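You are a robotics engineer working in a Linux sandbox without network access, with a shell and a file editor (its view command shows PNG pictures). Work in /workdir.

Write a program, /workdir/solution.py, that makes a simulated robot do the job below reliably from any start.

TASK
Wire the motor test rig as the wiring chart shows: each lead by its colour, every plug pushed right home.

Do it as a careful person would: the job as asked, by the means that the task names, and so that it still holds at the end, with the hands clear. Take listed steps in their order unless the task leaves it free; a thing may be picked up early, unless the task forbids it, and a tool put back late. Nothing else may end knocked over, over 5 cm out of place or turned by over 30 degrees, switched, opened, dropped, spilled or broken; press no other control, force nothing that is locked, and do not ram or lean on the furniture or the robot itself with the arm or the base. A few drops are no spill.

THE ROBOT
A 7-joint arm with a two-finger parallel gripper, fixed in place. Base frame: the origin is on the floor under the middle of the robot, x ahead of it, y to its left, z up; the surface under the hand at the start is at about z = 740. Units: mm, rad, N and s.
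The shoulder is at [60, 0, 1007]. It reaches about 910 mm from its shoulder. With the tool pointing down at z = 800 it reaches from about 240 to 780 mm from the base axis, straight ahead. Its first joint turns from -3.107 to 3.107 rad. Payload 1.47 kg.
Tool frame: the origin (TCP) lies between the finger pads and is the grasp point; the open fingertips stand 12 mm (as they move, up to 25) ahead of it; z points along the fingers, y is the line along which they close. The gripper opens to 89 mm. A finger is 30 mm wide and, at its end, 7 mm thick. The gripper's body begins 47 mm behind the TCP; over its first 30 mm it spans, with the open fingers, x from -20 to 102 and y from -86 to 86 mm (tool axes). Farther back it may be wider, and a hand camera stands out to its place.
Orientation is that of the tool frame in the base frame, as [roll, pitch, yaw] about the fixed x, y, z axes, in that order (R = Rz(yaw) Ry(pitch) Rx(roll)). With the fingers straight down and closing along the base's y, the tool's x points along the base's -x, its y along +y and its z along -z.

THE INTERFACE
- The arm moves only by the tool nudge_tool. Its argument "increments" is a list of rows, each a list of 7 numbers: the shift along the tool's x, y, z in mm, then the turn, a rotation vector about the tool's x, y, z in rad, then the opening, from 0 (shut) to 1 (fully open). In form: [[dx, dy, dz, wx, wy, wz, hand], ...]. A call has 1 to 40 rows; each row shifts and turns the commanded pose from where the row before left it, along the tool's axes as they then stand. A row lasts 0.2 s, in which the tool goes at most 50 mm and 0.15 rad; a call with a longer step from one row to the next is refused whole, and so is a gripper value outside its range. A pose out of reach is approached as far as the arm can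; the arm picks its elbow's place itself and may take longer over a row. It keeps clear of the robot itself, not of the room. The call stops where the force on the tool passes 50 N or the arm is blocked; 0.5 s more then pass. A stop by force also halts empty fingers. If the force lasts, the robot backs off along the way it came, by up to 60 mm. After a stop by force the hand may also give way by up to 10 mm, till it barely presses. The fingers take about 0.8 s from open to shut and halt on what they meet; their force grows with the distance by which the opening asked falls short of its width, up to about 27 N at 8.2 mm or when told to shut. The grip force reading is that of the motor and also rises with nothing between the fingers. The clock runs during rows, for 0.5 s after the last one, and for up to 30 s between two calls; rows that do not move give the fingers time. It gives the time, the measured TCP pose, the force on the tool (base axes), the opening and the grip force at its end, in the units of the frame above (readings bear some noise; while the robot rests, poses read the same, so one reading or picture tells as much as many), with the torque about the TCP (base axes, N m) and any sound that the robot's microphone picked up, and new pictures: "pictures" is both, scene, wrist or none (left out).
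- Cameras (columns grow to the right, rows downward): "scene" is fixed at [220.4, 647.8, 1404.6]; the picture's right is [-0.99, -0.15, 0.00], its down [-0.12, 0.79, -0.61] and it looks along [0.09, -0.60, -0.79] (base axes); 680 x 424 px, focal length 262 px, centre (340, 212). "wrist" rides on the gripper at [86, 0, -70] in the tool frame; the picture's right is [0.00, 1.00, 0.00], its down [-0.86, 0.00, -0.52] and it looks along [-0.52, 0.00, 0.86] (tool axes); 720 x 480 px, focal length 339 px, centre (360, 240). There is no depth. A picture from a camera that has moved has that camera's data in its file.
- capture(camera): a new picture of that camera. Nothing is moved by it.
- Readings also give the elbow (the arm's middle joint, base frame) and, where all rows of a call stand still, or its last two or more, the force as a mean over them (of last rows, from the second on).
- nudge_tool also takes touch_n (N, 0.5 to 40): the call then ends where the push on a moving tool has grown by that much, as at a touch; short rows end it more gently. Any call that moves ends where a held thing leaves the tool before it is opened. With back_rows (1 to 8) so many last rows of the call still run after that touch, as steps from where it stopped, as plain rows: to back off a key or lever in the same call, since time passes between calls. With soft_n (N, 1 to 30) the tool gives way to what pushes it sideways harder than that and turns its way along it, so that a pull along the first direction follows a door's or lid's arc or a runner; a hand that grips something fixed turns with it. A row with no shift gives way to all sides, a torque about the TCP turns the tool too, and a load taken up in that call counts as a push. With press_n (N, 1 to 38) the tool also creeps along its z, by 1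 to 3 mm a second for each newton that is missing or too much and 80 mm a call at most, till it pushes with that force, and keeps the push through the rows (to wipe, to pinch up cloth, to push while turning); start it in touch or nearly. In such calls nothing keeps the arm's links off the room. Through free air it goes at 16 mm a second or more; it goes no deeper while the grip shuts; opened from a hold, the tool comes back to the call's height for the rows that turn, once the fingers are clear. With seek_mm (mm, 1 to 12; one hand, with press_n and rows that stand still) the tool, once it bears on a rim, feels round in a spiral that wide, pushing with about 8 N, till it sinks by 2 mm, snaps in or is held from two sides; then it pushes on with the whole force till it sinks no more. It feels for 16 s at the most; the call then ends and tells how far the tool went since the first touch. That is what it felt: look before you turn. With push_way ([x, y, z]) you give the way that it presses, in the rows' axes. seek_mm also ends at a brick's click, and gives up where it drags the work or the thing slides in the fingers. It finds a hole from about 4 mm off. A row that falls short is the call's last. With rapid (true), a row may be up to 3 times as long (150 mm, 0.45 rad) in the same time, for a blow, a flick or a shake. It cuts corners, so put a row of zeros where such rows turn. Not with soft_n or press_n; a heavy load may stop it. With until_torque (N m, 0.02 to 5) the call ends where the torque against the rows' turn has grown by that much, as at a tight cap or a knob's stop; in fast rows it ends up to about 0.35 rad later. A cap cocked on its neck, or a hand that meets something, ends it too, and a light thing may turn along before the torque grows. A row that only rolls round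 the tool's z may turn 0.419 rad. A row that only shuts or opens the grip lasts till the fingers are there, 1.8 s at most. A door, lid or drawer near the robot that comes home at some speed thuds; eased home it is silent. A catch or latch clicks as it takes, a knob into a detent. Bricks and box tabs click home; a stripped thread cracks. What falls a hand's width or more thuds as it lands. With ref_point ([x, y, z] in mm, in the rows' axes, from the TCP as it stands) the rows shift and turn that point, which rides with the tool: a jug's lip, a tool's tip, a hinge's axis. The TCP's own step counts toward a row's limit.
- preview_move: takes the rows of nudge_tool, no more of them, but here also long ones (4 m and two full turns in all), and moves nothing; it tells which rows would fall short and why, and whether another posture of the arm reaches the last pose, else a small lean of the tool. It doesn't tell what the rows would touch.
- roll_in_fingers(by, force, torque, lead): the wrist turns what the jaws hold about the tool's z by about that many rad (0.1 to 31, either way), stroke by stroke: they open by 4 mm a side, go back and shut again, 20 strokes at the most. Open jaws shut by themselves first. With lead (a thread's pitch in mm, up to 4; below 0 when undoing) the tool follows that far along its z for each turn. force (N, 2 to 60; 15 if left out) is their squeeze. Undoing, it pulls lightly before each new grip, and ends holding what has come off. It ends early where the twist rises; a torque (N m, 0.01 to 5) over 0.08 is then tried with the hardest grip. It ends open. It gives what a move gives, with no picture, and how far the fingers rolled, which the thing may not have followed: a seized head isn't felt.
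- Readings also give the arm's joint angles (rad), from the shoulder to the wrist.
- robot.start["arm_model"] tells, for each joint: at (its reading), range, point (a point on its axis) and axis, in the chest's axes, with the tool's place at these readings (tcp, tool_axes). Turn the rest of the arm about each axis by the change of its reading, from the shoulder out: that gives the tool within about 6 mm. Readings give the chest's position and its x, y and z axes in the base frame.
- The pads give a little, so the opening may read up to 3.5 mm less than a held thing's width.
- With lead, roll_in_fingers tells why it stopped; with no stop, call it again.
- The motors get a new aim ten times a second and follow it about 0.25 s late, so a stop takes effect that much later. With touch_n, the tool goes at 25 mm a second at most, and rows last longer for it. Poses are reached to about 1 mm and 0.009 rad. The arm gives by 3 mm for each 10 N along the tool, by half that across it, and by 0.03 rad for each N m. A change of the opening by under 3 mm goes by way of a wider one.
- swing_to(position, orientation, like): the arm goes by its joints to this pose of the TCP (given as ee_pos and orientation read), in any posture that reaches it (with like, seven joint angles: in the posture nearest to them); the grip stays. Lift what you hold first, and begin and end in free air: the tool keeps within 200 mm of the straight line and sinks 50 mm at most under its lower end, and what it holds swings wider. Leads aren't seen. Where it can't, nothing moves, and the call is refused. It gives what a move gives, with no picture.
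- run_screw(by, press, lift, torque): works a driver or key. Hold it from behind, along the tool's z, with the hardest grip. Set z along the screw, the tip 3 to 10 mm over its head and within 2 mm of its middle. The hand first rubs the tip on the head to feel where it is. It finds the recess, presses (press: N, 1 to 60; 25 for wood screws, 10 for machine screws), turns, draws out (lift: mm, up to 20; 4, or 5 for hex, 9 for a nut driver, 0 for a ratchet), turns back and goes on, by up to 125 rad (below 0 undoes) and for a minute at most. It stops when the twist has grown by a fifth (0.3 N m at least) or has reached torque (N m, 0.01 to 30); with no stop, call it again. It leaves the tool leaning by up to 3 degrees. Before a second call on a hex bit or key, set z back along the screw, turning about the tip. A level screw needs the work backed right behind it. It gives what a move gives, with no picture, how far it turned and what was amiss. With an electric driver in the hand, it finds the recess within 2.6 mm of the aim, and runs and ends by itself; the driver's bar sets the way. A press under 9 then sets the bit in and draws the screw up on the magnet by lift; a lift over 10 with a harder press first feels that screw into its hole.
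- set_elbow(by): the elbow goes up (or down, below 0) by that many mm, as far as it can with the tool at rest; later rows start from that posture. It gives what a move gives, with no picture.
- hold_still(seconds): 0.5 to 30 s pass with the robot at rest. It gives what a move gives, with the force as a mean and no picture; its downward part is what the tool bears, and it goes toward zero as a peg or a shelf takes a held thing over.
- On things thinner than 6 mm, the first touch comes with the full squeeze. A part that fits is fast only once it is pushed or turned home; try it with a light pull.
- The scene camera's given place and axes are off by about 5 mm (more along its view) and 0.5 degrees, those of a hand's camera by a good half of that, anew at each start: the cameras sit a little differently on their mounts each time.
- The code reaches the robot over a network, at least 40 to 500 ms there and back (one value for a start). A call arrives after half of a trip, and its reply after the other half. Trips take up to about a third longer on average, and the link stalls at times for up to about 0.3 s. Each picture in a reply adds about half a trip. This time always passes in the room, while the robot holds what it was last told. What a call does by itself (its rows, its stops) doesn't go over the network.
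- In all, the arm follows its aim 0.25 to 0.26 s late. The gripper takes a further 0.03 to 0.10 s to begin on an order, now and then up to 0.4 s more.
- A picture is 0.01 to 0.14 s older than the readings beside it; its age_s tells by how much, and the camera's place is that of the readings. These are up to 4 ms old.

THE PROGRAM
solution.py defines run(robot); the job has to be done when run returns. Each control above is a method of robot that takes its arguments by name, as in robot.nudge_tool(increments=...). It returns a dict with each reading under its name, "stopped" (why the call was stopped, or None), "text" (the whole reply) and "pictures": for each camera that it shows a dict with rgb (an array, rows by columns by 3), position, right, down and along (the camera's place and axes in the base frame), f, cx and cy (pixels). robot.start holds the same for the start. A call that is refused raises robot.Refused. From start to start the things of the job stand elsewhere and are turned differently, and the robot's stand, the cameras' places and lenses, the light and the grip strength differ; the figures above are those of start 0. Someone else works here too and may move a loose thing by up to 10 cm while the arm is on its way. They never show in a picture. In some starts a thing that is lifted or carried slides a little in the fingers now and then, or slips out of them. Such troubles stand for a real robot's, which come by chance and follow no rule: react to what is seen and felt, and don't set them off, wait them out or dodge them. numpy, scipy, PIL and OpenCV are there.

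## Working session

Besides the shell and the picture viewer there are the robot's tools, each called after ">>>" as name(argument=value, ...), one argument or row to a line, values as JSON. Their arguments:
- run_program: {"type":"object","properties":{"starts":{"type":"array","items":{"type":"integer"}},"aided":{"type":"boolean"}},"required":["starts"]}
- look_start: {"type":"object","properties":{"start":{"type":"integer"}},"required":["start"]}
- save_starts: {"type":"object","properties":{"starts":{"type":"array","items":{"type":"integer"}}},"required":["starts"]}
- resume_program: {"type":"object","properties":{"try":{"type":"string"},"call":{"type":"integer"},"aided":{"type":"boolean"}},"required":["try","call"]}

Start 0 reads:
time: 0.0
ee_pos: [446.2, 193.4, 1052.5]
orientation: [3.142, 0.002, -3.141]
contact_force: [-1.4, -0.2, 0.2]
torque: [0.02, 0.01, 0.03]
gripper_width: 88.9
grip_force: 0.1
joint angles: [1.126, -0.199, -0.599, 1.969, -0.115, 1.339, -2.58]
elbow: [78.7, -25.9, 1303.4]
chest position: [-0.1, -0.0, 1007.0]
chest axes: [[1.0, 0.0, 0.0], [0.0, 1.0, 0.0], [0.0, 0.0, 1.0]]
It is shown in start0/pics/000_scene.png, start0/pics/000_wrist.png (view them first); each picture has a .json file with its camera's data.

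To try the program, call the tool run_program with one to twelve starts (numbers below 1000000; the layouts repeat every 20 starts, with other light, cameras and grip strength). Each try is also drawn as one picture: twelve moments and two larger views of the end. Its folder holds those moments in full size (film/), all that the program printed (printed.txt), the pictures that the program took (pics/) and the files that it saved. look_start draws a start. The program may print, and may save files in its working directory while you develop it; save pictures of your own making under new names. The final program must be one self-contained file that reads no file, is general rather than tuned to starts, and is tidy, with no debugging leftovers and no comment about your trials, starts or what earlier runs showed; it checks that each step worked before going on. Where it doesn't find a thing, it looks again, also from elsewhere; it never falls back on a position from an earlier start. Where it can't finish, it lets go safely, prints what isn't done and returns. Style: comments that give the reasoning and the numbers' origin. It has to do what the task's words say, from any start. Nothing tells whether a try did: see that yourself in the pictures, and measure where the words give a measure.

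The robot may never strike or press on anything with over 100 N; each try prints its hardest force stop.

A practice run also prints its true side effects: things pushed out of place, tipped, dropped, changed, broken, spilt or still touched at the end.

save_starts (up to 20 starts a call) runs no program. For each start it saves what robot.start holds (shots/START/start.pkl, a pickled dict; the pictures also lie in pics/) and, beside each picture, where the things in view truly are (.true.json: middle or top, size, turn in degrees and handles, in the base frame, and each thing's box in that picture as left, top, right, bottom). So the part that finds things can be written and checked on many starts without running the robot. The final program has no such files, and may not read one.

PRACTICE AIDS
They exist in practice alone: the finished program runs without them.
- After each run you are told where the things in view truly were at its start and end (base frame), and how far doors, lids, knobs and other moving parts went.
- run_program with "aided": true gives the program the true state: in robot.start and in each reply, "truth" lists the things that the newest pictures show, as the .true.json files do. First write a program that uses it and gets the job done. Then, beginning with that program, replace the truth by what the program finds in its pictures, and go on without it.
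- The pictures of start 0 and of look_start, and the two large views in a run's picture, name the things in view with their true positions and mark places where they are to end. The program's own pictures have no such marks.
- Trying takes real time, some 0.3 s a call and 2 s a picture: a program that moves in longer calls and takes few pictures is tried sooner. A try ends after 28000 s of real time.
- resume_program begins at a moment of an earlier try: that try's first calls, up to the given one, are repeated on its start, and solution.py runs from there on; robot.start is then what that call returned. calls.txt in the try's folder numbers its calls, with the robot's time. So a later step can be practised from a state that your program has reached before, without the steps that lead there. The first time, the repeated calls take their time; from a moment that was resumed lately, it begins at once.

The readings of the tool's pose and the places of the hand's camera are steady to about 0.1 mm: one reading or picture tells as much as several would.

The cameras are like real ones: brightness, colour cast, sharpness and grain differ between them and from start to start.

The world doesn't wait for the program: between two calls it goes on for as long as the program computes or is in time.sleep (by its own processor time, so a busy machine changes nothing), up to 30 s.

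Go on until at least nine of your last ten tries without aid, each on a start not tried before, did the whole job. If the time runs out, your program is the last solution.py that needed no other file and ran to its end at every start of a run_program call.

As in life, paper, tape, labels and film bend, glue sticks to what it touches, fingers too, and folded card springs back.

```bash
cd /workdir; ls -laR . | head -50; cat start0/pics/*.json; nproc; free -g; python3 --version
```

```text
.:
total 16
drwxr-xr-x  4 agent agent 4096 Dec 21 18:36 .
drwxr-xr-x 22 root  root  4096 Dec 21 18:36 ..
drwxr-xr-x  2 agent agent 4096 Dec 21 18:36 pics
drwxr-xr-x  3 agent agent 4096 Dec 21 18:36 start0

./pics:
total 8
drwxr-xr-x 2 agent agent 4096 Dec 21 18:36 .
drwxr-xr-x 4 agent agent 4096 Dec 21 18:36 ..

./start0:
total 12
drwxr-xr-x 3 agent agent 4096 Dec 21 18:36 .
drwxr-xr-x 4 agent agent 4096 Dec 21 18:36 ..
drwxr-xr-x 2 agent agent 4096 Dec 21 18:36 pics

./start0/pics:
total 908
drwxr-xr-x 2 agent agent   4096 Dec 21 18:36 .
drwxr-xr-x 3 agent agent   4096 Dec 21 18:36 ..
-rw-r--r-- 1 agent agent    192 Jan  1  1970 000_scene.json
-rw-r--r-- 1 agent agent 430218 Jan  1  1970 000_scene.png
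-rw-r--r-- 1 agent agent    194 Jan  1  1970 000_wrist.json
-rw-r--r-- 1 agent agent 478087 Jan  1  1970 000_wrist.png
{"position": [220.4, 647.8, 1404.6], "right": [-0.9889, -0.1485, 0.0], "down": [-0.1181, 0.7861, -0.6068], "along": [0.0901, -0.6, -0.7949], "f": 261.8, "cx": 340.0, "cy": 212.0, "age_s": 0.1}{"position": [360.0, 193.4, 1122.9], "right": [-0.0003, 1.0, 0.0011], "down": [0.8552, -0.0003, 0.5184], "along": [0.5184, 0.0011, -0.8552], "f": 339.4, "cx": 360.0, "cy": 240.0, "age_s": 0.056}2
               total        used        free      shared  buff/cache   available
Mem:               3           0           3           0           0           3
Swap:              0           0           0
Python 3.13.15
```

View /workdir/start0/pics/000_scene.png

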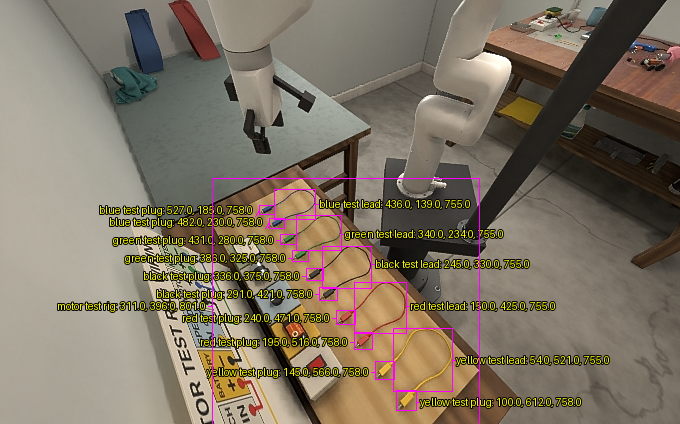

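View /workdir/start0/pics/000_wrist.png

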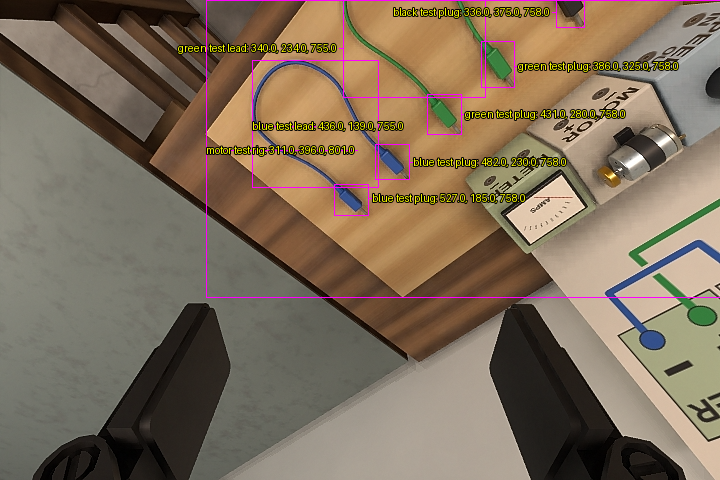

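>>> save_starts(
  starts=[0,1,2,3,4,5,6,7,8,9,10,11,12,13,14,15,16,17,18,19],
)

```text
shots/0: start.pkl, pics/000_scene.true.json, pics/000_wrist.true.json
shots/1: start.pkl, pics/000_scene.true.json, pics/000_wrist.true.json
shots/2: start.pkl, pics/000_scene.true.json, pics/000_wrist.true.json
shots/3: start.pkl, pics/000_scene.true.json, pics/000_wrist.true.json
shots/4: start.pkl, pics/000_scene.true.json, pics/000_wrist.true.json
shots/5: start.pkl, pics/000_scene.true.json, pics/000_wrist.true.json
shots/6: start.pkl, pics/000_scene.true.json, pics/000_wrist.true.json
shots/7: start.pkl, pics/000_scene.true.json, pics/000_wrist.true.json
shots/8: start.pkl, pics/000_scene.true.json, pics/000_wrist.true.json
shots/9: start.pkl, pics/000_scene.true.json, pics/000_wrist.true.json
shots/10: start.pkl, pics/000_scene.true.json, pics/000_wrist.true.json
shots/11: start.pkl, pics/000_scene.true.json, pics/000_wrist.true.json
shots/12: start.pkl, pics/000_scene.true.json, pics/000_wrist.true.json
shots/13: start.pkl, pics/000_scene.true.json, pics/000_wrist.true.json
shots/14: start.pkl, pics/000_scene.true.json, pics/000_wrist.true.json
shots/15: start.pkl, pics/000_scene.true.json, pics/000_wrist.true.json
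shots/16: start.pkl, pics/000_scene.true.json, pics/000_wrist.true.json
shots/17: start.pkl, pics/000_scene.true.json, pics/000_wrist.true.json
shots/18: start.pkl, pics/000_scene.true.json, pics/000_wrist.true.json
shots/19: start.pkl, pics/000_scene.true.json, pics/000_wrist.true.json
```

>>> look_start(
  start=1,
)

```text
time: 0.0
ee_pos: [385.8, 66.1, 1135.6]
orientation: [-3.142, 0.0, 3.142]
contact_force: [-0.1, 0.4, -0.3]
torque: [0.01, 0.0, 0.0]
gripper_width: 88.9
grip_force: 0.0
joint angles: [1.4, -0.747, -0.719, 1.962, -0.473, 1.765, -2.412]
elbow: [63.4, -170.8, 1246.9]
chest position: [-0.2, -0.1, 1007.1]
chest axes: [[1.0, 0.0, 0.0], [0.0, 1.0, 0.0], [0.0, 0.0, 1.0]]
pictures: runs/002_start1/pics/000_scene.png, runs/002_start1/pics/000_wrist.png
```

```bash
cd /workdir; ls shots/0 shots/0/pics; cat shots/0/pics/000_scene.true.json; echo; python3 -c "
import pickle
d=pickle.load(open('shots/0/start.pkl','rb'))
for k,v in d.items():
    if k!='pictures': print(k,v)
for k,v in d['pictures'].items(): print(k,{a:(b if a!='rgb' else b.shape) for a,b in v.items()})
"; pip list 2>/dev/null
```

```text
shots/0:
pics
start.pkl

shots/0/pics:
000_scene.json
000_scene.png
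000_scene.true.json
000_wrist.json
000_wrist.png
000_wrist.true.json
{"time_s": 0.0, "things": [{"name": "red test lead", "centre": [150.0, 425.0, 755.0], "corners": [[99.0, 413.0, 754.0], [146.0, 369.0, 754.0], [223.0, 454.0, 758.0], [178.0, 499.0, 758.0]], "top_z": 758.0, "box": [354, 282, 406, 333]}, {"name": "red test plug", "centre": [195.0, 516.0, 758.0], "size": [12.0, 12.0, 52.0], "yaw": -45.0, "tilt": 90, "foot_top_z": [752.0, 764.0], "box": [354, 332, 372, 349]}, {"name": "red test plug", "centre": [240.0, 471.0, 758.0], "size": [12.0, 12.0, 52.0], "yaw": -45.0, "tilt": 90, "foot_top_z": [752.0, 764.0], "box": [336, 310, 355, 324]}, {"name": "yellow test lead", "centre": [54.0, 521.0, 755.0], "corners": [[0.0, 513.0, 754.0], [42.0, 469.0, 754.0], [128.0, 549.0, 758.0], [83.0, 595.0, 758.0]], "top_z": 758.0, "box": [393, 328, 452, 391]}, {"name": "yellow test plug", "centre": [100.0, 612.0, 758.0], "size": [12.0, 12.0, 52.0], "yaw": -45.0, "tilt": 90, "foot_top_z": [752.0, 764.0], "box": [396, 390, 416, 410]}, {"name": "yellow test plug", "centre": [145.0, 566.0, 758.0], "size": [12.0, 12.0, 52.0], "yaw": -45.0, "tilt": 90, "foot_top_z": [752.0, 764.0], "box": [375, 361, 394, 379]}, {"name": "green test lead", "centre": [340.0, 234.0, 755.0], "corners": [[286.0, 235.0, 754.0], [337.0, 180.0, 754.0], [414.0, 263.0, 758.0], [369.0, 308.0, 758.0]], "top_z": 758.0, "box": [296, 215, 341, 250]}, {"name": "green test plug", "centre": [386.0, 325.0, 758.0], "size": [12.0, 12.0, 52.0], "yaw": -45.0, "tilt": 90, "foot_top_z": [752.0, 764.0], "box": [292, 250, 308, 261]}, {"name": "green test plug", "centre": [431.0, 280.0, 758.0], "size": [12.0, 12.0, 52.0], "yaw": -45.0, "tilt": 90, "foot_top_z": [752.0, 764.0], "box": [280, 234, 296, 244]}, {"name": "blue test lead", "centre":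 [436.0, 139.0, 755.0], "corners": [[384.0, 131.0, 754.0], [437.0, 84.0, 754.0], [510.0, 168.0, 758.0], [465.0, 213.0, 758.0]], "top_z": 758.0, "box": [274, 189, 315, 219]}, {"name": "blue test plug", "centre": [482.0, 230.0, 758.0], "size": [12.0, 12.0, 52.0], "yaw": -45.0, "tilt": 90, "foot_top_z": [752.0, 764.0], "box": [269, 218, 284, 228]}, {"name": "blue test plug", "centre": [527.0, 185.0, 758.0], "size": [12.0, 12.0, 52.0], "yaw": -45.0, "tilt": 90, "foot_top_z": [752.0, 764.0], "box": [259, 205, 274, 214]}, {"name": "black test lead", "centre": [245.0, 330.0, 755.0], "corners": [[191.0, 330.0, 754.0], [241.0, 275.0, 754.0], [319.0, 358.0, 758.0], [274.0, 404.0, 758.0]], "top_z": 758.0, "box": [322, 246, 371, 288]}, {"name": "black test plug", "centre": [291.0, 421.0, 758.0], "size": [12.0, 12.0, 52.0], "yaw": -45.0, "tilt": 90, "foot_top_z": [752.0, 764.0], "box": [319, 287, 337, 300]}, {"name": "black test plug", "centre": [336.0, 375.0, 758.0], "size": [12.0, 12.0, 52.0], "yaw": -45.0, "tilt": 90, "foot_top_z": [752.0, 764.0], "box": [306, 268, 323, 280]}, {"name": "motor test rig", "centre": [311.0, 396.0, 801.0], "size": [720.0, 320.0, 122.0], "yaw": -45.0, "tilt": 0, "foot_top_z": [740.0, 862.0], "box": [212, 178, 479, 424]}]}
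stopped None
text time: 0.0
ee_pos: [446.2, 193.4, 1052.5]
orientation: [3.142, 0.002, -3.141]
contact_force: [-1.4, -0.2, 0.2]
torque: [0.02, 0.01, 0.03]
gripper_width: 88.9
grip_force: 0.1
joint angles: [1.126, -0.199, -0.599, 1.969, -0.115, 1.339, -2.58]
elbow: [78.7, -25.9, 1303.4]
chest position: [-0.1, -0.0, 1007.0]
chest axes: [[1.0, 0.0, 0.0], [0.0, 1.0, 0.0], [0.0, 0.0, 1.0]]
time 0.0
ee_pos [446.2, 193.4, 1052.5]
orientation [3.142, 0.002, -3.141]
contact_force [-1.4, -0.2, 0.2]
torque [0.02, 0.01, 0.03]
gripper_width 88.9
grip_force 0.1
joint angles [1.126, -0.199, -0.599, 1.969, -0.115, 1.339, -2.58]
elbow [78.7, -25.9, 1303.4]
chest position [-0.1, -0.0, 1007.0]
chest axes [[1.0, 0.0, 0.0], [0.0, 1.0, 0.0], [0.0, 0.0, 1.0]]
arm_model {'at': [1.12521, -0.19897, -0.59882, 1.96838, -0.11502, 1.33884, -2.57977], 'range': [[-3.05433, 3.05433], [-2.02458, 2.05949], [-3.05433, 3.05433], [-0.05236, 3.15905], [-3.05433, 3.05433], [-1.65806, 3.10669], [-3.05433, 3.05433]], 'point': [[60.0, 0.0, 0.0], [60.0, 0.0, 0.0], [35.0, -52.3, 287.2], [80.1, -26.7, 295.8], [381.8, 152.9, 292.3], [381.8, 152.9, 292.3], [446.2, 193.5, 195.4]], 'axis': [[0.0, 0.0, 1.0], [-0.9024, 0.4309, 0.0], [-0.0852, -0.1784, 0.9803], [-0.5073, 0.8545, 0.1114], [0.8236, 0.5189, -0.229], [-0.5331, 0.8461, -0.0002], [0.0009, 0.0003, -1.0]], 'slides': [False, False, False, False, False, False, False], 'tcp': [446.3, 193.5, 45.6], 'tool_axes': [[-1.0, -0.0005, -0.0009], [-0.0005, 1.0, 0.0003], [0.0009, 0.0003, -1.0]]}
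scene {'position': array([ 220.4,  647.8, 1404.6]), 'right': array([-0.9889, -0.1485,  0.    ]), 'down': array([-0.1181,  0.7861, -0.6068]), 'along': array([ 0.0901, -0.6   , -0.7949]), 'f': 261.8, 'cx': 340.0, 'cy': 212.0, 'age_s': 0.1, 'rgb': (424, 680, 3)}
wrist {'position': array([ 360. ,  193.4, 1122.9]), 'right': array([-3.0e-04,  1.0e+00,  1.1e-03]), 'down': array([ 8.552e-01, -3.000e-04,  5.184e-01]), 'along': array([ 0.5184,  0.0011, -0.8552]), 'f': 339.4, 'cx': 360.0, 'cy': 240.0, 'age_s': 0.056, 'rgb': (480, 720, 3)}
```

View /workdir/runs/002_start1/pics/000_scene.png

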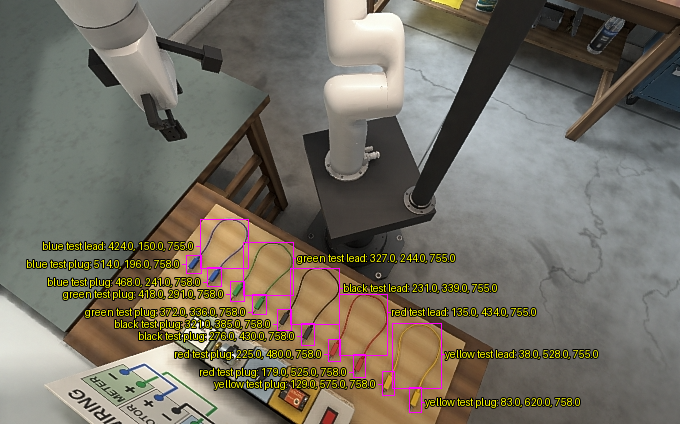

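View /workdir/runs/002_start1/pics/000_wrist.png

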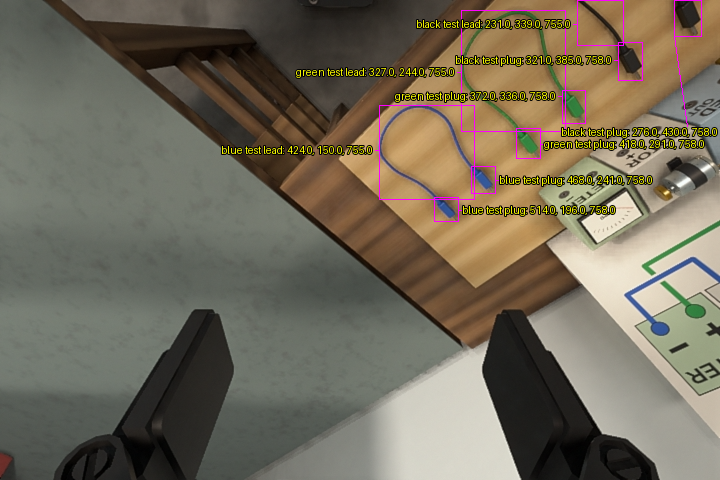

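```bash
cd /workdir; cat > overview.py <<'E'
import json,pickle,numpy as np
from PIL import Image
for s in range(20):
    d=pickle.load(open(f'shots/{s}/start.pkl','rb'))
    t=json.load(open(f'shots/{s}/pics/000_scene.true.json'))['things']
    rig=[x for x in t if 'rig' in x['name']][0]
    a=np.radians(rig['yaw']);u=np.array([np.cos(a),np.sin(a)]);v=np.array([-u[1],u[0]])
    pl=sorted([(round((np.array(x['centre'][:2])-rig['centre'][:2])@u),round((np.array(x['centre'][:2])-rig['centre'][:2])@v),x['name'].split()[0],x['yaw']) for x in t if 'plug' in x['name']])
    print(s,rig['centre'],rig['size'],rig['yaw'],d['ee_pos'],d['pictures']['scene']['position'],d['pictures']['scene']['f'],d['pictures']['wrist']['f'],d['chest position'], set(x['name'] for x in t if 'test' not in x['name']))
    print('   ',pl)
for k in range(0,20,6):
  ims=[Image.open(f'shots/{s}/pics/000_scene.png') for s in range(k,min(20,k+6))]
  M=Image.new('RGB',(680*2,424*3))
  for i,im in enumerate(ims): M.paste(im,((i%2)*680,(i//2)*424))
  M.save(f'/tmp/sc{k}.png')
E
python3 overview.py
```

```text
0 [311.0, 396.0, 801.0] [720.0, 320.0, 122.0] -45.0 [446.2, 193.4, 1052.5] [ 220.4  647.8 1404.6] 261.8 339.4 [-0.1, -0.0, 1007.0] set()
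    [(-302, 4, 'yellow', -45.0), (-238, 3, 'yellow', -45.0), (-167, 3, 'red', -45.0), (-103, 3, 'red', -45.0), (-32, 4, 'black', -45.0), (33, 3, 'black', -45.0), (103, 3, 'green', -45.0), (167, 3, 'green', -45.0), (238, 4, 'blue', -45.0), (302, 4, 'blue', -45.0)]Traceback (most recent call last):
  File "/workdir/overview.py", line 6, in <module>
    rig=[x for x in t if 'rig' in x['name']][0]
        ~~~~~~~~~~~~~~~~~~~~~~~~~~~~~~~~~~~~^^^
IndexError: list index out of range
```

View /tmp/sc0.png

```text
The path /tmp/sc0.png does not exist. Please provide a valid path.
```

```bash
cd /workdir; cat > overview.py <<'E'
import json,pickle,numpy as np
from PIL import Image
for s in range(20):
    d=pickle.load(open(f'shots/{s}/start.pkl','rb'))
    t=json.load(open(f'shots/{s}/pics/000_scene.true.json'))['things']
    P=[x for x in t if 'plug' in x['name']]
    rig=[x for x in t if 'rig' in x['name']]
    c=np.mean([x['centre'] for x in P],0)
    a=np.radians(P[0]['yaw']);u=np.array([np.cos(a),np.sin(a)]);v=np.array([-u[1],u[0]])
    pl=sorted([(round((np.array(x['centre'][:2])-c[:2])@u),round((np.array(x['centre'][:2])-c[:2])@v),x['name'].split()[0],x['yaw']) for x in P])
    print(s,c.round(),[(r['centre'],r['size'],r['yaw']) for r in rig],d['ee_pos'],d['pictures']['scene']['position'],d['pictures']['scene']['f'],d['pictures']['wrist']['f'],d['chest position'], set(x['name'] for x in t if 'test' not in x['name']))
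    print('   ',pl)
for k in range(0,20,6):
  ims=[Image.open(f'shots/{s}/pics/000_scene.png') for s in range(k,min(20,k+6))]
  M=Image.new('RGB',(680*2,424*3))
  for i,im in enumerate(ims): M.paste(im,((i%2)*680,(i//2)*424))
  M.save(f'/tmp/sc{k}.png')
E
python3 overview.py
```

```text
0 [313. 398. 758.] [([311.0, 396.0, 801.0], [720.0, 320.0, 122.0], -45.0)] [446.2, 193.4, 1052.5] [ 220.4  647.8 1404.6] 261.8 339.4 [-0.1, -0.0, 1007.0] set()
    [(-302, 0, 'yellow', -45.0), (-238, 0, 'yellow', -45.0), (-167, 0, 'red', -45.0), (-103, 0, 'red', -45.0), (-32, 0, 'black', -45.0), (32, 0, 'black', -45.0), (103, 0, 'green', -45.0), (167, 0, 'green', -45.0), (238, 0, 'blue', -45.0), (302, 0, 'blue', -45.0)]
1 [298. 408. 758.] [] [385.8, 66.1, 1135.6] [ 219.6  498.6 1564.2] 330.6 339.4 [-0.2, -0.1, 1007.1] set()
    [(-302, -2, 'yellow', -45.0), (-238, -2, 'yellow', -45.0), (-167, -2, 'red', -45.0), (-103, -1, 'red', -45.0), (-32, 0, 'black', -45.0), (32, 0, 'black', -45.0), (103, 1, 'green', -45.0), (167, 2, 'green', -45.0), (238, 2, 'blue', -45.0), (302, 3, 'blue', -45.0)]
2 [455. 469. 758.] [([453.0, 467.0, 801.0], [720.0, 320.0, 122.0], -45.0)] [363.5, 391.1, 1096.0] [ 400.2 -497.5 1564.9] 308.4 339.4 [-0.2, 0.0, 1007.1] set()
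    [(-302, 0, 'yellow', -45.0), (-238, 0, 'yellow', -45.0), (-167, 0, 'red', -45.0), (-103, 0, 'red', -45.0), (-32, 0, 'black', -45.0), (32, 0, 'black', -45.0), (103, 0, 'green', -45.0), (167, 0, 'green', -45.0), (238, 0, 'blue', -45.0), (302, 0, 'blue', -45.0)]
3 [414. 280. 758.] [([412.0, 278.0, 801.0], [720.0, 320.0, 122.0], -45.0)] [419.6, 80.6, 1142.0] [  50.   648.2 1564.3] 254.4 339.4 [0.1, 0.1, 1007.0] set()
    [(-302, 1, 'yellow', -45.0), (-238, 0, 'yellow', -45.0), (-167, 0, 'red', -45.0), (-103, 0, 'red', -45.0), (-32, 0, 'black', -45.0), (32, 0, 'black', -45.0), (103, 0, 'green', -45.0), (167, 0, 'green', -45.0), (238, 0, 'blue', -45.0), (302, 0, 'blue', -45.0)]
4 [415. 432. 758.] [([413.0, 431.0, 801.0], [720.0, 320.0, 122.0], -46.0)] [185.3, 356.0, 1088.4] [ 400.4  648.5 1564.2] 331.3 339.4 [0.0, -0.1, 1006.9] set()
    [(-302, -2, 'yellow', -46.0), (-237, -2, 'yellow', -46.0), (-167, -1, 'red', -46.0), (-103, -1, 'red', -46.0), (-32, 0, 'black', -46.0), (32, 1, 'black', -46.0), (103, 1, 'green', -46.0), (167, 1, 'green', -46.0), (238, 2, 'blue', -46.0), (302, 3, 'blue', -46.0)]
5 [419. 423. 758.] [] [41.1, 423.9, 1058.0] [  51.4  649.7 1404.2] 298.0 339.4 [-0.0, -0.1, 1006.9] set()
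    [(-302, -1, 'yellow', -46.0), (-238, -1, 'yellow', -46.0), (-167, -1, 'red', -46.0), (-103, -1, 'red', -46.0), (-33, 0, 'black', -46.0), (32, 0, 'black', -46.0), (103, 1, 'green', -46.0), (167, 1, 'green', -46.0), (238, 1, 'blue', -46.0), (302, 1, 'blue', -46.0)]
6 [459. 316. 758.] [([457.0, 314.0, 801.0], [720.0, 320.0, 122.0], -45.0)] [392.2, 206.7, 1066.9] [  52.4  500.9 1404.9] 227.3 339.4 [0.1, -0.0, 1007.0] set()
    [(-302, 2, 'yellow', -45.0), (-238, 2, 'yellow', -45.0), (-167, 1, 'red', -45.0), (-103, 1, 'red', -45.0), (-32, 0, 'black', -45.0), (32, 0, 'black', -45.0), (103, -1, 'green', -45.0), (167, -1, 'green', -45.0), (238, -2, 'blue', -45.0), (302, -2, 'blue', -45.0)]
7 [493. 423. 758.] [([491.0, 421.0, 801.0], [720.0, 320.0, 122.0], -44.0)] [421.7, 327.6, 1067.5] [ 220.2 -497.  1405.4] 346.9 339.4 [-0.1, -0.0, 1007.0] set()
    [(-302, 2, 'yellow', -44.0), (-238, 1, 'yellow', -44.0), (-167, 1, 'red', -44.0), (-103, 1, 'red', -44.0), (-32, 0, 'black', -44.0), (31, 0, 'black', -44.0), (103, -1, 'green', -44.0), (167, -1, 'green', -44.0), (238, -1, 'blue', -44.0), (302, -1, 'blue', -44.0)]
8 [445. 468. 758.] [] [391.6, 16.5, 1064.0] [ 399.   498.8 1564.2] 259.6 339.4 [0.1, -0.1, 1007.0] set()
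    [(-302, 2, 'yellow', -45.0), (-237, 2, 'yellow', -45.0), (-167, 1, 'red', -45.0), (-103, 0, 'red', -45.0), (-32, 0, 'black', -45.0), (32, 0, 'black', -45.0), (103, 0, 'green', -45.0), (167, -1, 'green', -45.0), (238, -1, 'blue', -45.0), (302, -2, 'blue', -45.0)]
9 [577. 340. 758.] [] [376.0, 109.2, 1136.9] [  51.9 -647.1 1407. ] 259.0 339.4 [-0.1, -0.1, 1007.0] set()
    [(-272, 2, 'yellow', -44.0), (-200, 2, 'red', -44.0), (-137, 0, 'red', -44.0), (-66, 1, 'black', -44.0), (-2, 0, 'black', -44.0), (70, 0, 'green', -44.0), (133, -1, 'green', -44.0), (204, -1, 'blue', -44.0), (269, -2, 'blue', -44.0)]
10 [450.  26. 758.] [] [382.6, -260.5, 1140.1] [  52.4  649.  1565. ] 307.5 339.4 [-0.0, 0.1, 1007.1] set()
    [(-302, -2, 'yellow', -90.0), (-238, -1, 'yellow', -90.0), (-167, -1, 'red', -90.0), (-103, -1, 'red', -90.0), (-32, 0, 'black', -90.0), (32, 0, 'black', -90.0), (103, 0, 'green', -90.0), (167, 0, 'green', -90.0), (238, 1, 'blue', -90.0), (302, 1, 'blue', -90.0)]
11 [419. 434. 758.] [] [32.7, 499.4, 1060.6] [ 399.4  498.9 1564.1] 324.7 339.4 [0.1, 0.1, 1007.1] set()
    [(-302, 0, 'yellow', -45.0), (-238, 0, 'yellow', -45.0), (-167, 0, 'red', -45.0), (-103, -1, 'red', -45.0), (-32, 0, 'black', -45.0), (32, 0, 'black', -45.0), (103, 0, 'green', -45.0), (167, -1, 'green', -45.0), (238, 0, 'blue', -45.0), (302, 0, 'blue', -45.0)]
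12 [354. 344. 758.] [([352.0, 342.0, 801.0], [720.0, 320.0, 122.0], -45.0)] [197.8, 379.3, 1074.7] [ 398.6 -647.1 1565.9] 261.5 339.4 [0.0, 0.1, 1006.9] set()
    [(-302, -1, 'yellow', -45.0), (-238, -1, 'yellow', -45.0), (-167, -1, 'red', -45.0), (-103, -1, 'red', -45.0), (-32, 0, 'black', -45.0), (32, 0, 'black', -45.0), (103, 1, 'green', -45.0), (167, 1, 'green', -45.0), (238, 1, 'blue', -45.0), (302, 1, 'blue', -45.0)]
13 [348. 363. 758.] [] [144.0, 480.5, 1126.7] [ 401.8 -647.1 1406.4] 288.2 339.4 [0.1, 0.1, 1007.0] {'light switch rocker'}
    [(-302, 0, 'yellow', -45.0), (-238, 0, 'yellow', -45.0), (-167, 0, 'red', -45.0), (-103, 1, 'red', -45.0), (-32, 0, 'black', -45.0), (32, 0, 'black', -45.0), (103, 0, 'green', -45.0), (167, 1, 'green', -45.0), (238, 0, 'blue', -45.0), (302, 0, 'blue', -45.0)]
14 [313. 398. 758.] [([311.0, 396.0, 801.0], [720.0, 320.0, 122.0], -45.0)] [442.7, 298.7, 1038.1] [  50.3  648.2 1564.4] 336.4 339.4 [0.1, 0.1, 1006.9] set()
    [(-302, 0, 'yellow', -45.0), (-238, 0, 'yellow', -45.0), (-167, 0, 'red', -45.0), (-103, 0, 'red', -45.0), (-32, 0, 'black', -45.0), (32, 0, 'black', -45.0), (103, 0, 'green', -45.0), (167, 0, 'green', -45.0), (238, 0, 'blue', -45.0), (302, 0, 'blue', -45.0)]
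15 [300. 396. 758.] [] [-75.1, 488.1, 1086.7] [ 399.1  499.5 1564. ] 326.3 339.4 [0.0, -0.0, 1007.0] set()
    [(-302, -2, 'yellow', -46.0), (-238, -2, 'yellow', -46.0), (-167, -2, 'red', -46.0), (-103, -1, 'red', -46.0), (-32, 0, 'black', -46.0), (32, 0, 'black', -46.0), (102, 1, 'green', -46.0), (167, 1, 'green', -46.0), (238, 2, 'blue', -46.0), (303, 2, 'blue', -46.0)]
16 [504. 413. 758.] [] [379.9, 95.1, 1095.7] [ 400.1  498.8 1564.1] 293.8 339.4 [0.0, -0.1, 1006.9] set()
    [(-302, 0, 'yellow', -45.0), (-238, 0, 'yellow', -45.0), (-167, 0, 'red', -45.0), (-103, 0, 'red', -45.0), (-32, 0, 'black', -45.0), (32, 0, 'black', -45.0), (103, 0, 'green', -45.0), (167, 0, 'green', -45.0), (238, 0, 'blue', -45.0), (302, 0, 'blue', -45.0)]
17 [455. 398. 758.] [] [376.1, 109.1, 1127.0] [ 399.5  647.8 1404.6] 281.2 339.4 [-0.0, 0.1, 1007.0] set()
    [(-302, 0, 'yellow', -45.0), (-238, 0, 'yellow', -45.0), (-167, 0, 'red', -45.0), (-103, 0, 'red', -45.0), (-32, 0, 'black', -45.0), (32, 0, 'black', -45.0), (103, 0, 'green', -45.0), (167, 0, 'green', -45.0), (238, 0, 'blue', -45.0), (302, 0, 'blue', -45.0)]
18 [384. 398. 758.] [] [24.1, 422.5, 1072.0] [ 219.4  648.7 1404.1] 254.4 339.4 [0.0, -0.1, 1006.9] set()
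    [(-303, 0, 'yellow', -45.0), (-237, 0, 'yellow', -45.0), (-167, 0, 'red', -45.0), (-103, 0, 'red', -45.0), (-32, 0, 'black', -45.0), (33, 0, 'black', -45.0), (103, 0, 'green', -45.0), (167, 0, 'green', -45.0), (238, 0, 'blue', -45.0), (301, 0, 'blue', -45.0)]
19 [384. 398. 758.] [([382.0, 396.0, 801.0], [720.0, 320.0, 122.0], -45.0)] [105.4, 465.0, 1074.1] [ 400.6 -497.6 1564.9] 274.6 339.4 [0.0, 0.1, 1007.0] set()
    [(-303, 0, 'yellow', -45.0), (-237, 0, 'yellow', -45.0), (-167, 0, 'red', -45.0), (-103, 0, 'red', -45.0), (-32, 0, 'black', -45.0), (33, 0, 'black', -45.0), (103, 0, 'green', -45.0), (167, 0, 'green', -45.0), (238, 0, 'blue', -45.0), (301, 0, 'blue', -45.0)]
```

View /tmp/sc0.png

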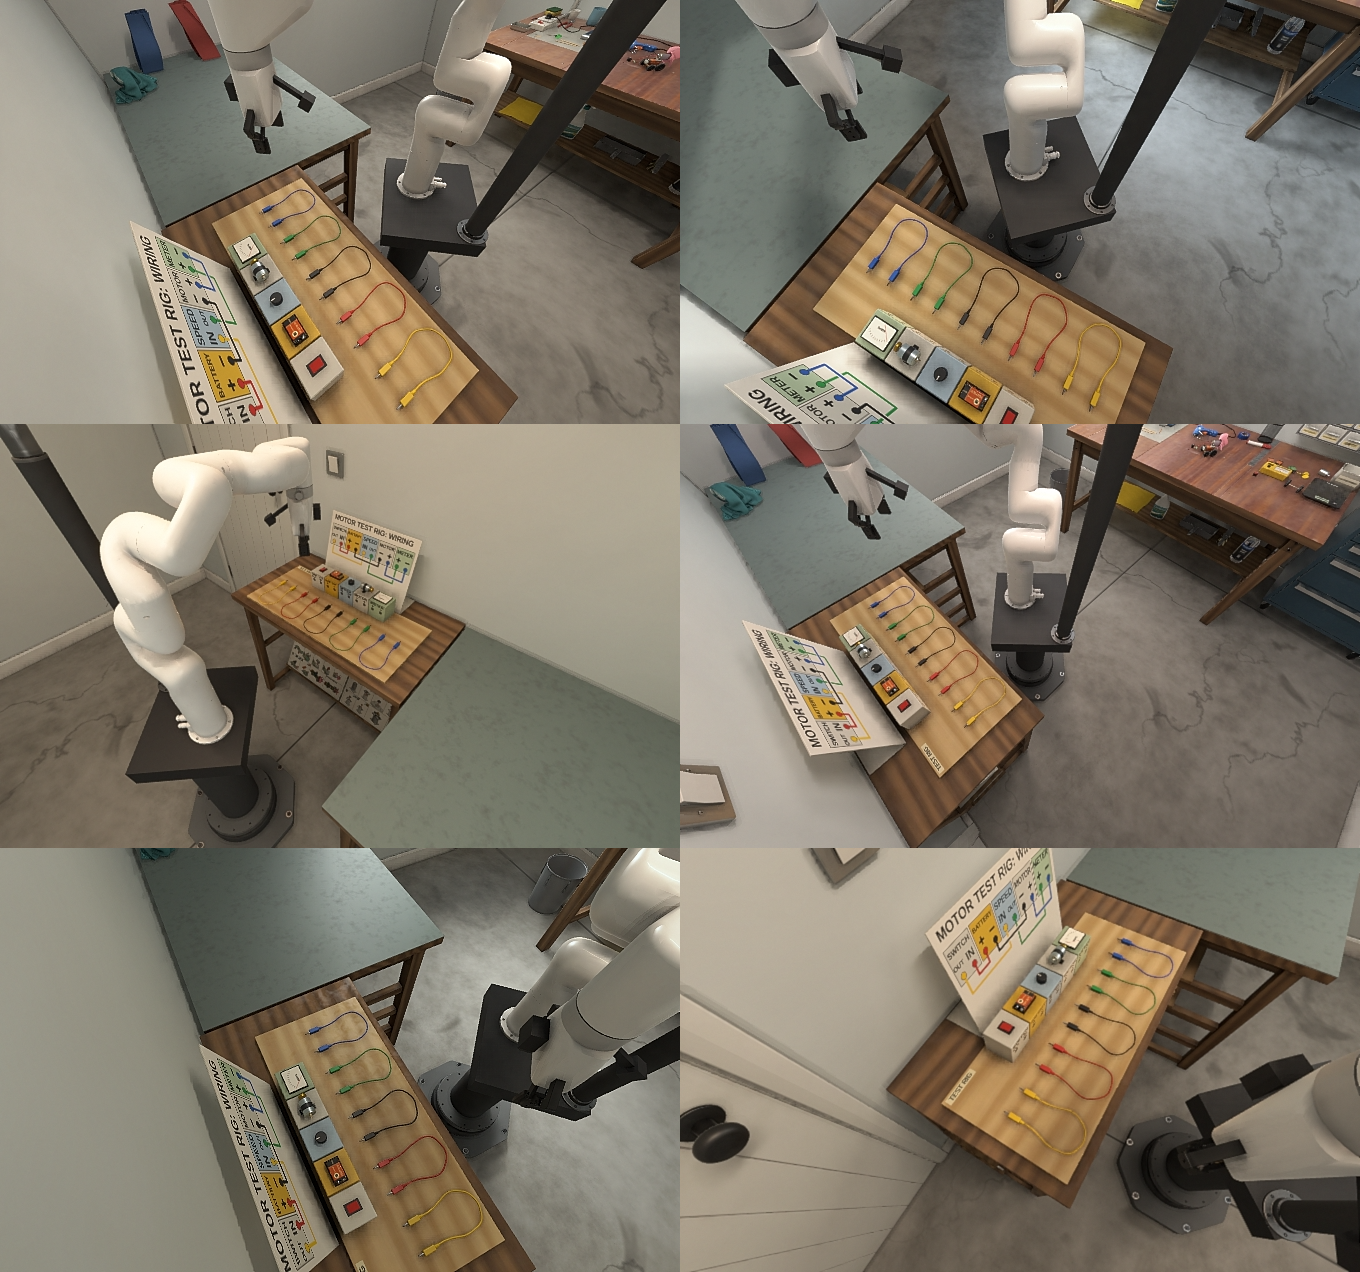

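View /tmp/sc6.png

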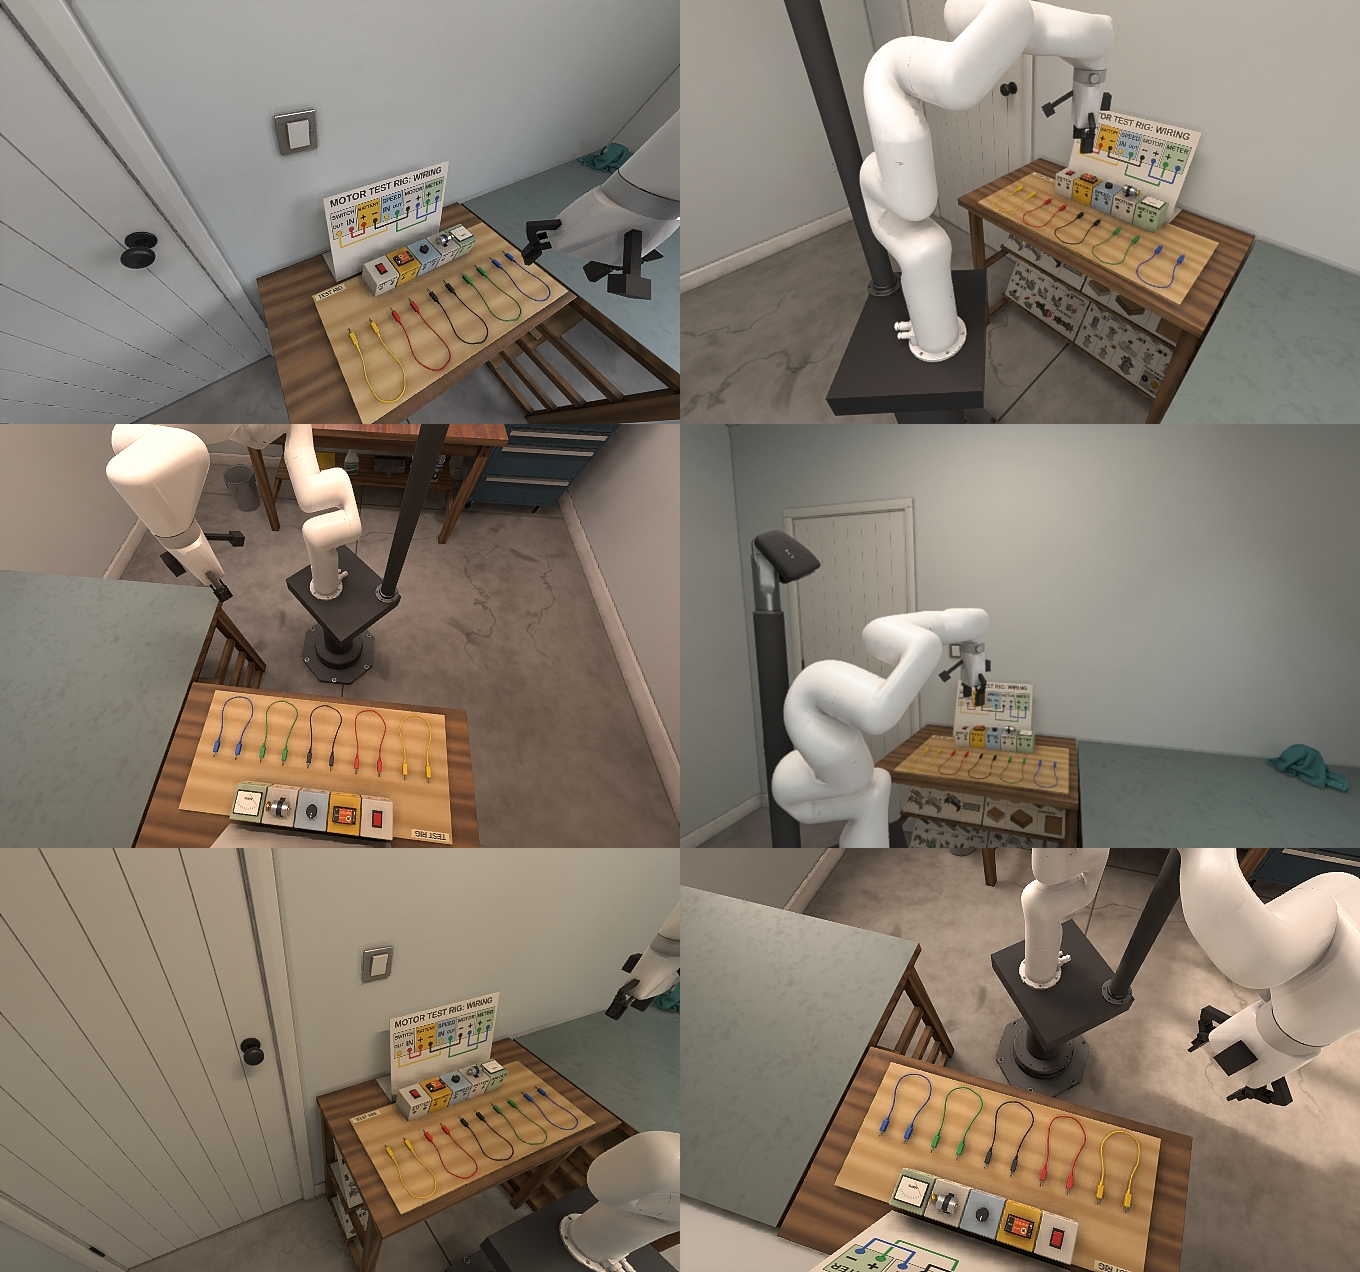

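View /tmp/sc12.png

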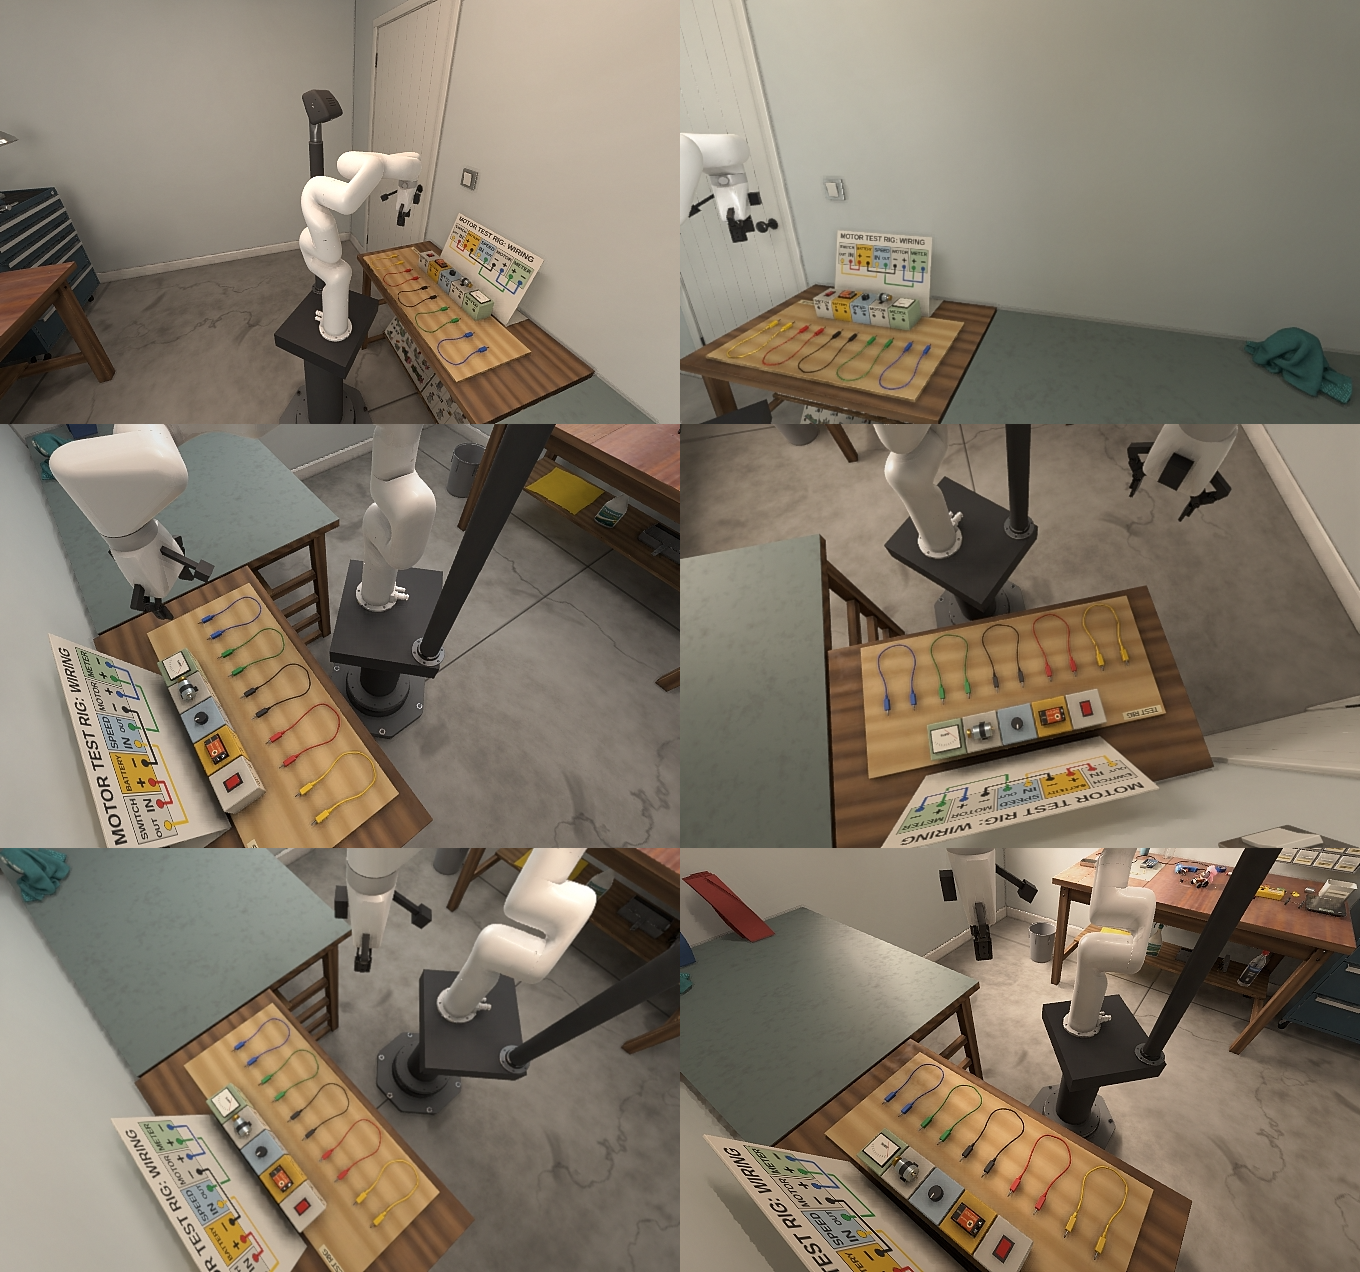

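```bash
cd /workdir; cat > devlib.py <<'E'
import numpy as np, pickle
from scipy.spatial.transform import Rotation as Rot

def pose(r):
    return np.array(r['ee_pos'],float), Rot.from_euler('xyz', r['orientation']).as_matrix()

class Arm:
    def __init__(s, robot):
        s.robot=robot; s.last=robot.start; s.p,s.R=pose(robot.start); s.g=robot.start['gripper_width']/89
        s.g=min(1,s.g)
    def rows(s,p,R,g,step=40,turn=0.13):
        rv=Rot.from_matrix(s.R.T@R).as_rotvec()
        n=int(max(1,np.ceil(np.linalg.norm(p-s.p)/step),np.ceil(np.linalg.norm(rv)/turn)))
        out=[];Rc=s.R.copy()
        for i in range(n):
            out.append(list(Rc.T@((p-s.p)/n))+list(rv/n)+[g])
            Rc=Rc@Rot.from_rotvec(rv/n).as_matrix()
        return [[float(x) for x in r] for r in out]
    def move(s,p,R=None,g=None,step=40,turn=0.13,wait=0,**kw):
        p=np.array(p,float); R=s.R if R is None else R; g=s.g if g is None else g
        rows=s.rows(p,R,g,step,turn)+[[0,0,0,0,0,0,g]]*wait
        r=s.robot.nudge_tool(increments=rows,**kw)
        s.p,s.R,s.g=p,R,g; s.last=r
        pm,Rm=pose(r)
        print('move',p.round(1),'err',(pm-p).round(1),Rot.from_matrix(R.T@Rm).as_rotvec().round(3),'F',r['contact_force'],'w',r['gripper_width'],r['stopped'],r['joint angles'])
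        if r['stopped']: s.p,s.R=pm,Rm
        return r
E
cat > ex1.py <<'E'
def run(robot):
    a=Arm(robot)
    T=[x for x in robot.start['truth'] if 'plug' in x['name']]
    c=np.mean([x['centre'] for x in T],0); ya=np.radians(T[0]['yaw'])
    u=np.array([np.cos(ya),np.sin(ya),0]);v=np.array([-u[1],u[0],0]);z=np.array([0,0,1.])
    def W(U,V,Z): return np.array([c[0],c[1],0])+U*u+V*v+Z*z
    def Rt(tilt):
        # tilt: fingers lean toward +v
        zt=-z*np.cos(tilt)+v*np.sin(tilt); yt=-u
        return np.column_stack([np.cross(yt,zt),yt,zt])
    pics=[]
    for U,V,Z,t in [(0,-50,1050,0),(0,-30,950,0.3),(0,-30,900,0.7),(-100,0,850,0.3),(0,0,850,0.3),(100,0,850,0.3),(100,30,800,0.3),(0,30,800,0.3),(0,30,800,0.0),(32,0,790,0.0),(32,0,790,-0.4),(0,0,950,0)]:
        r=a.move(W(U,V,Z),Rt(t),wait=2,pictures='both' if Z==1050 else 'wrist')
        pics.append(r)
    print(r['text'])
    print(r['truth'])
    pickle.dump(pics,open('pics.pkl','wb'))
E
cat devlib.py ex1.py > solution.py
```

```text
(no output)
```

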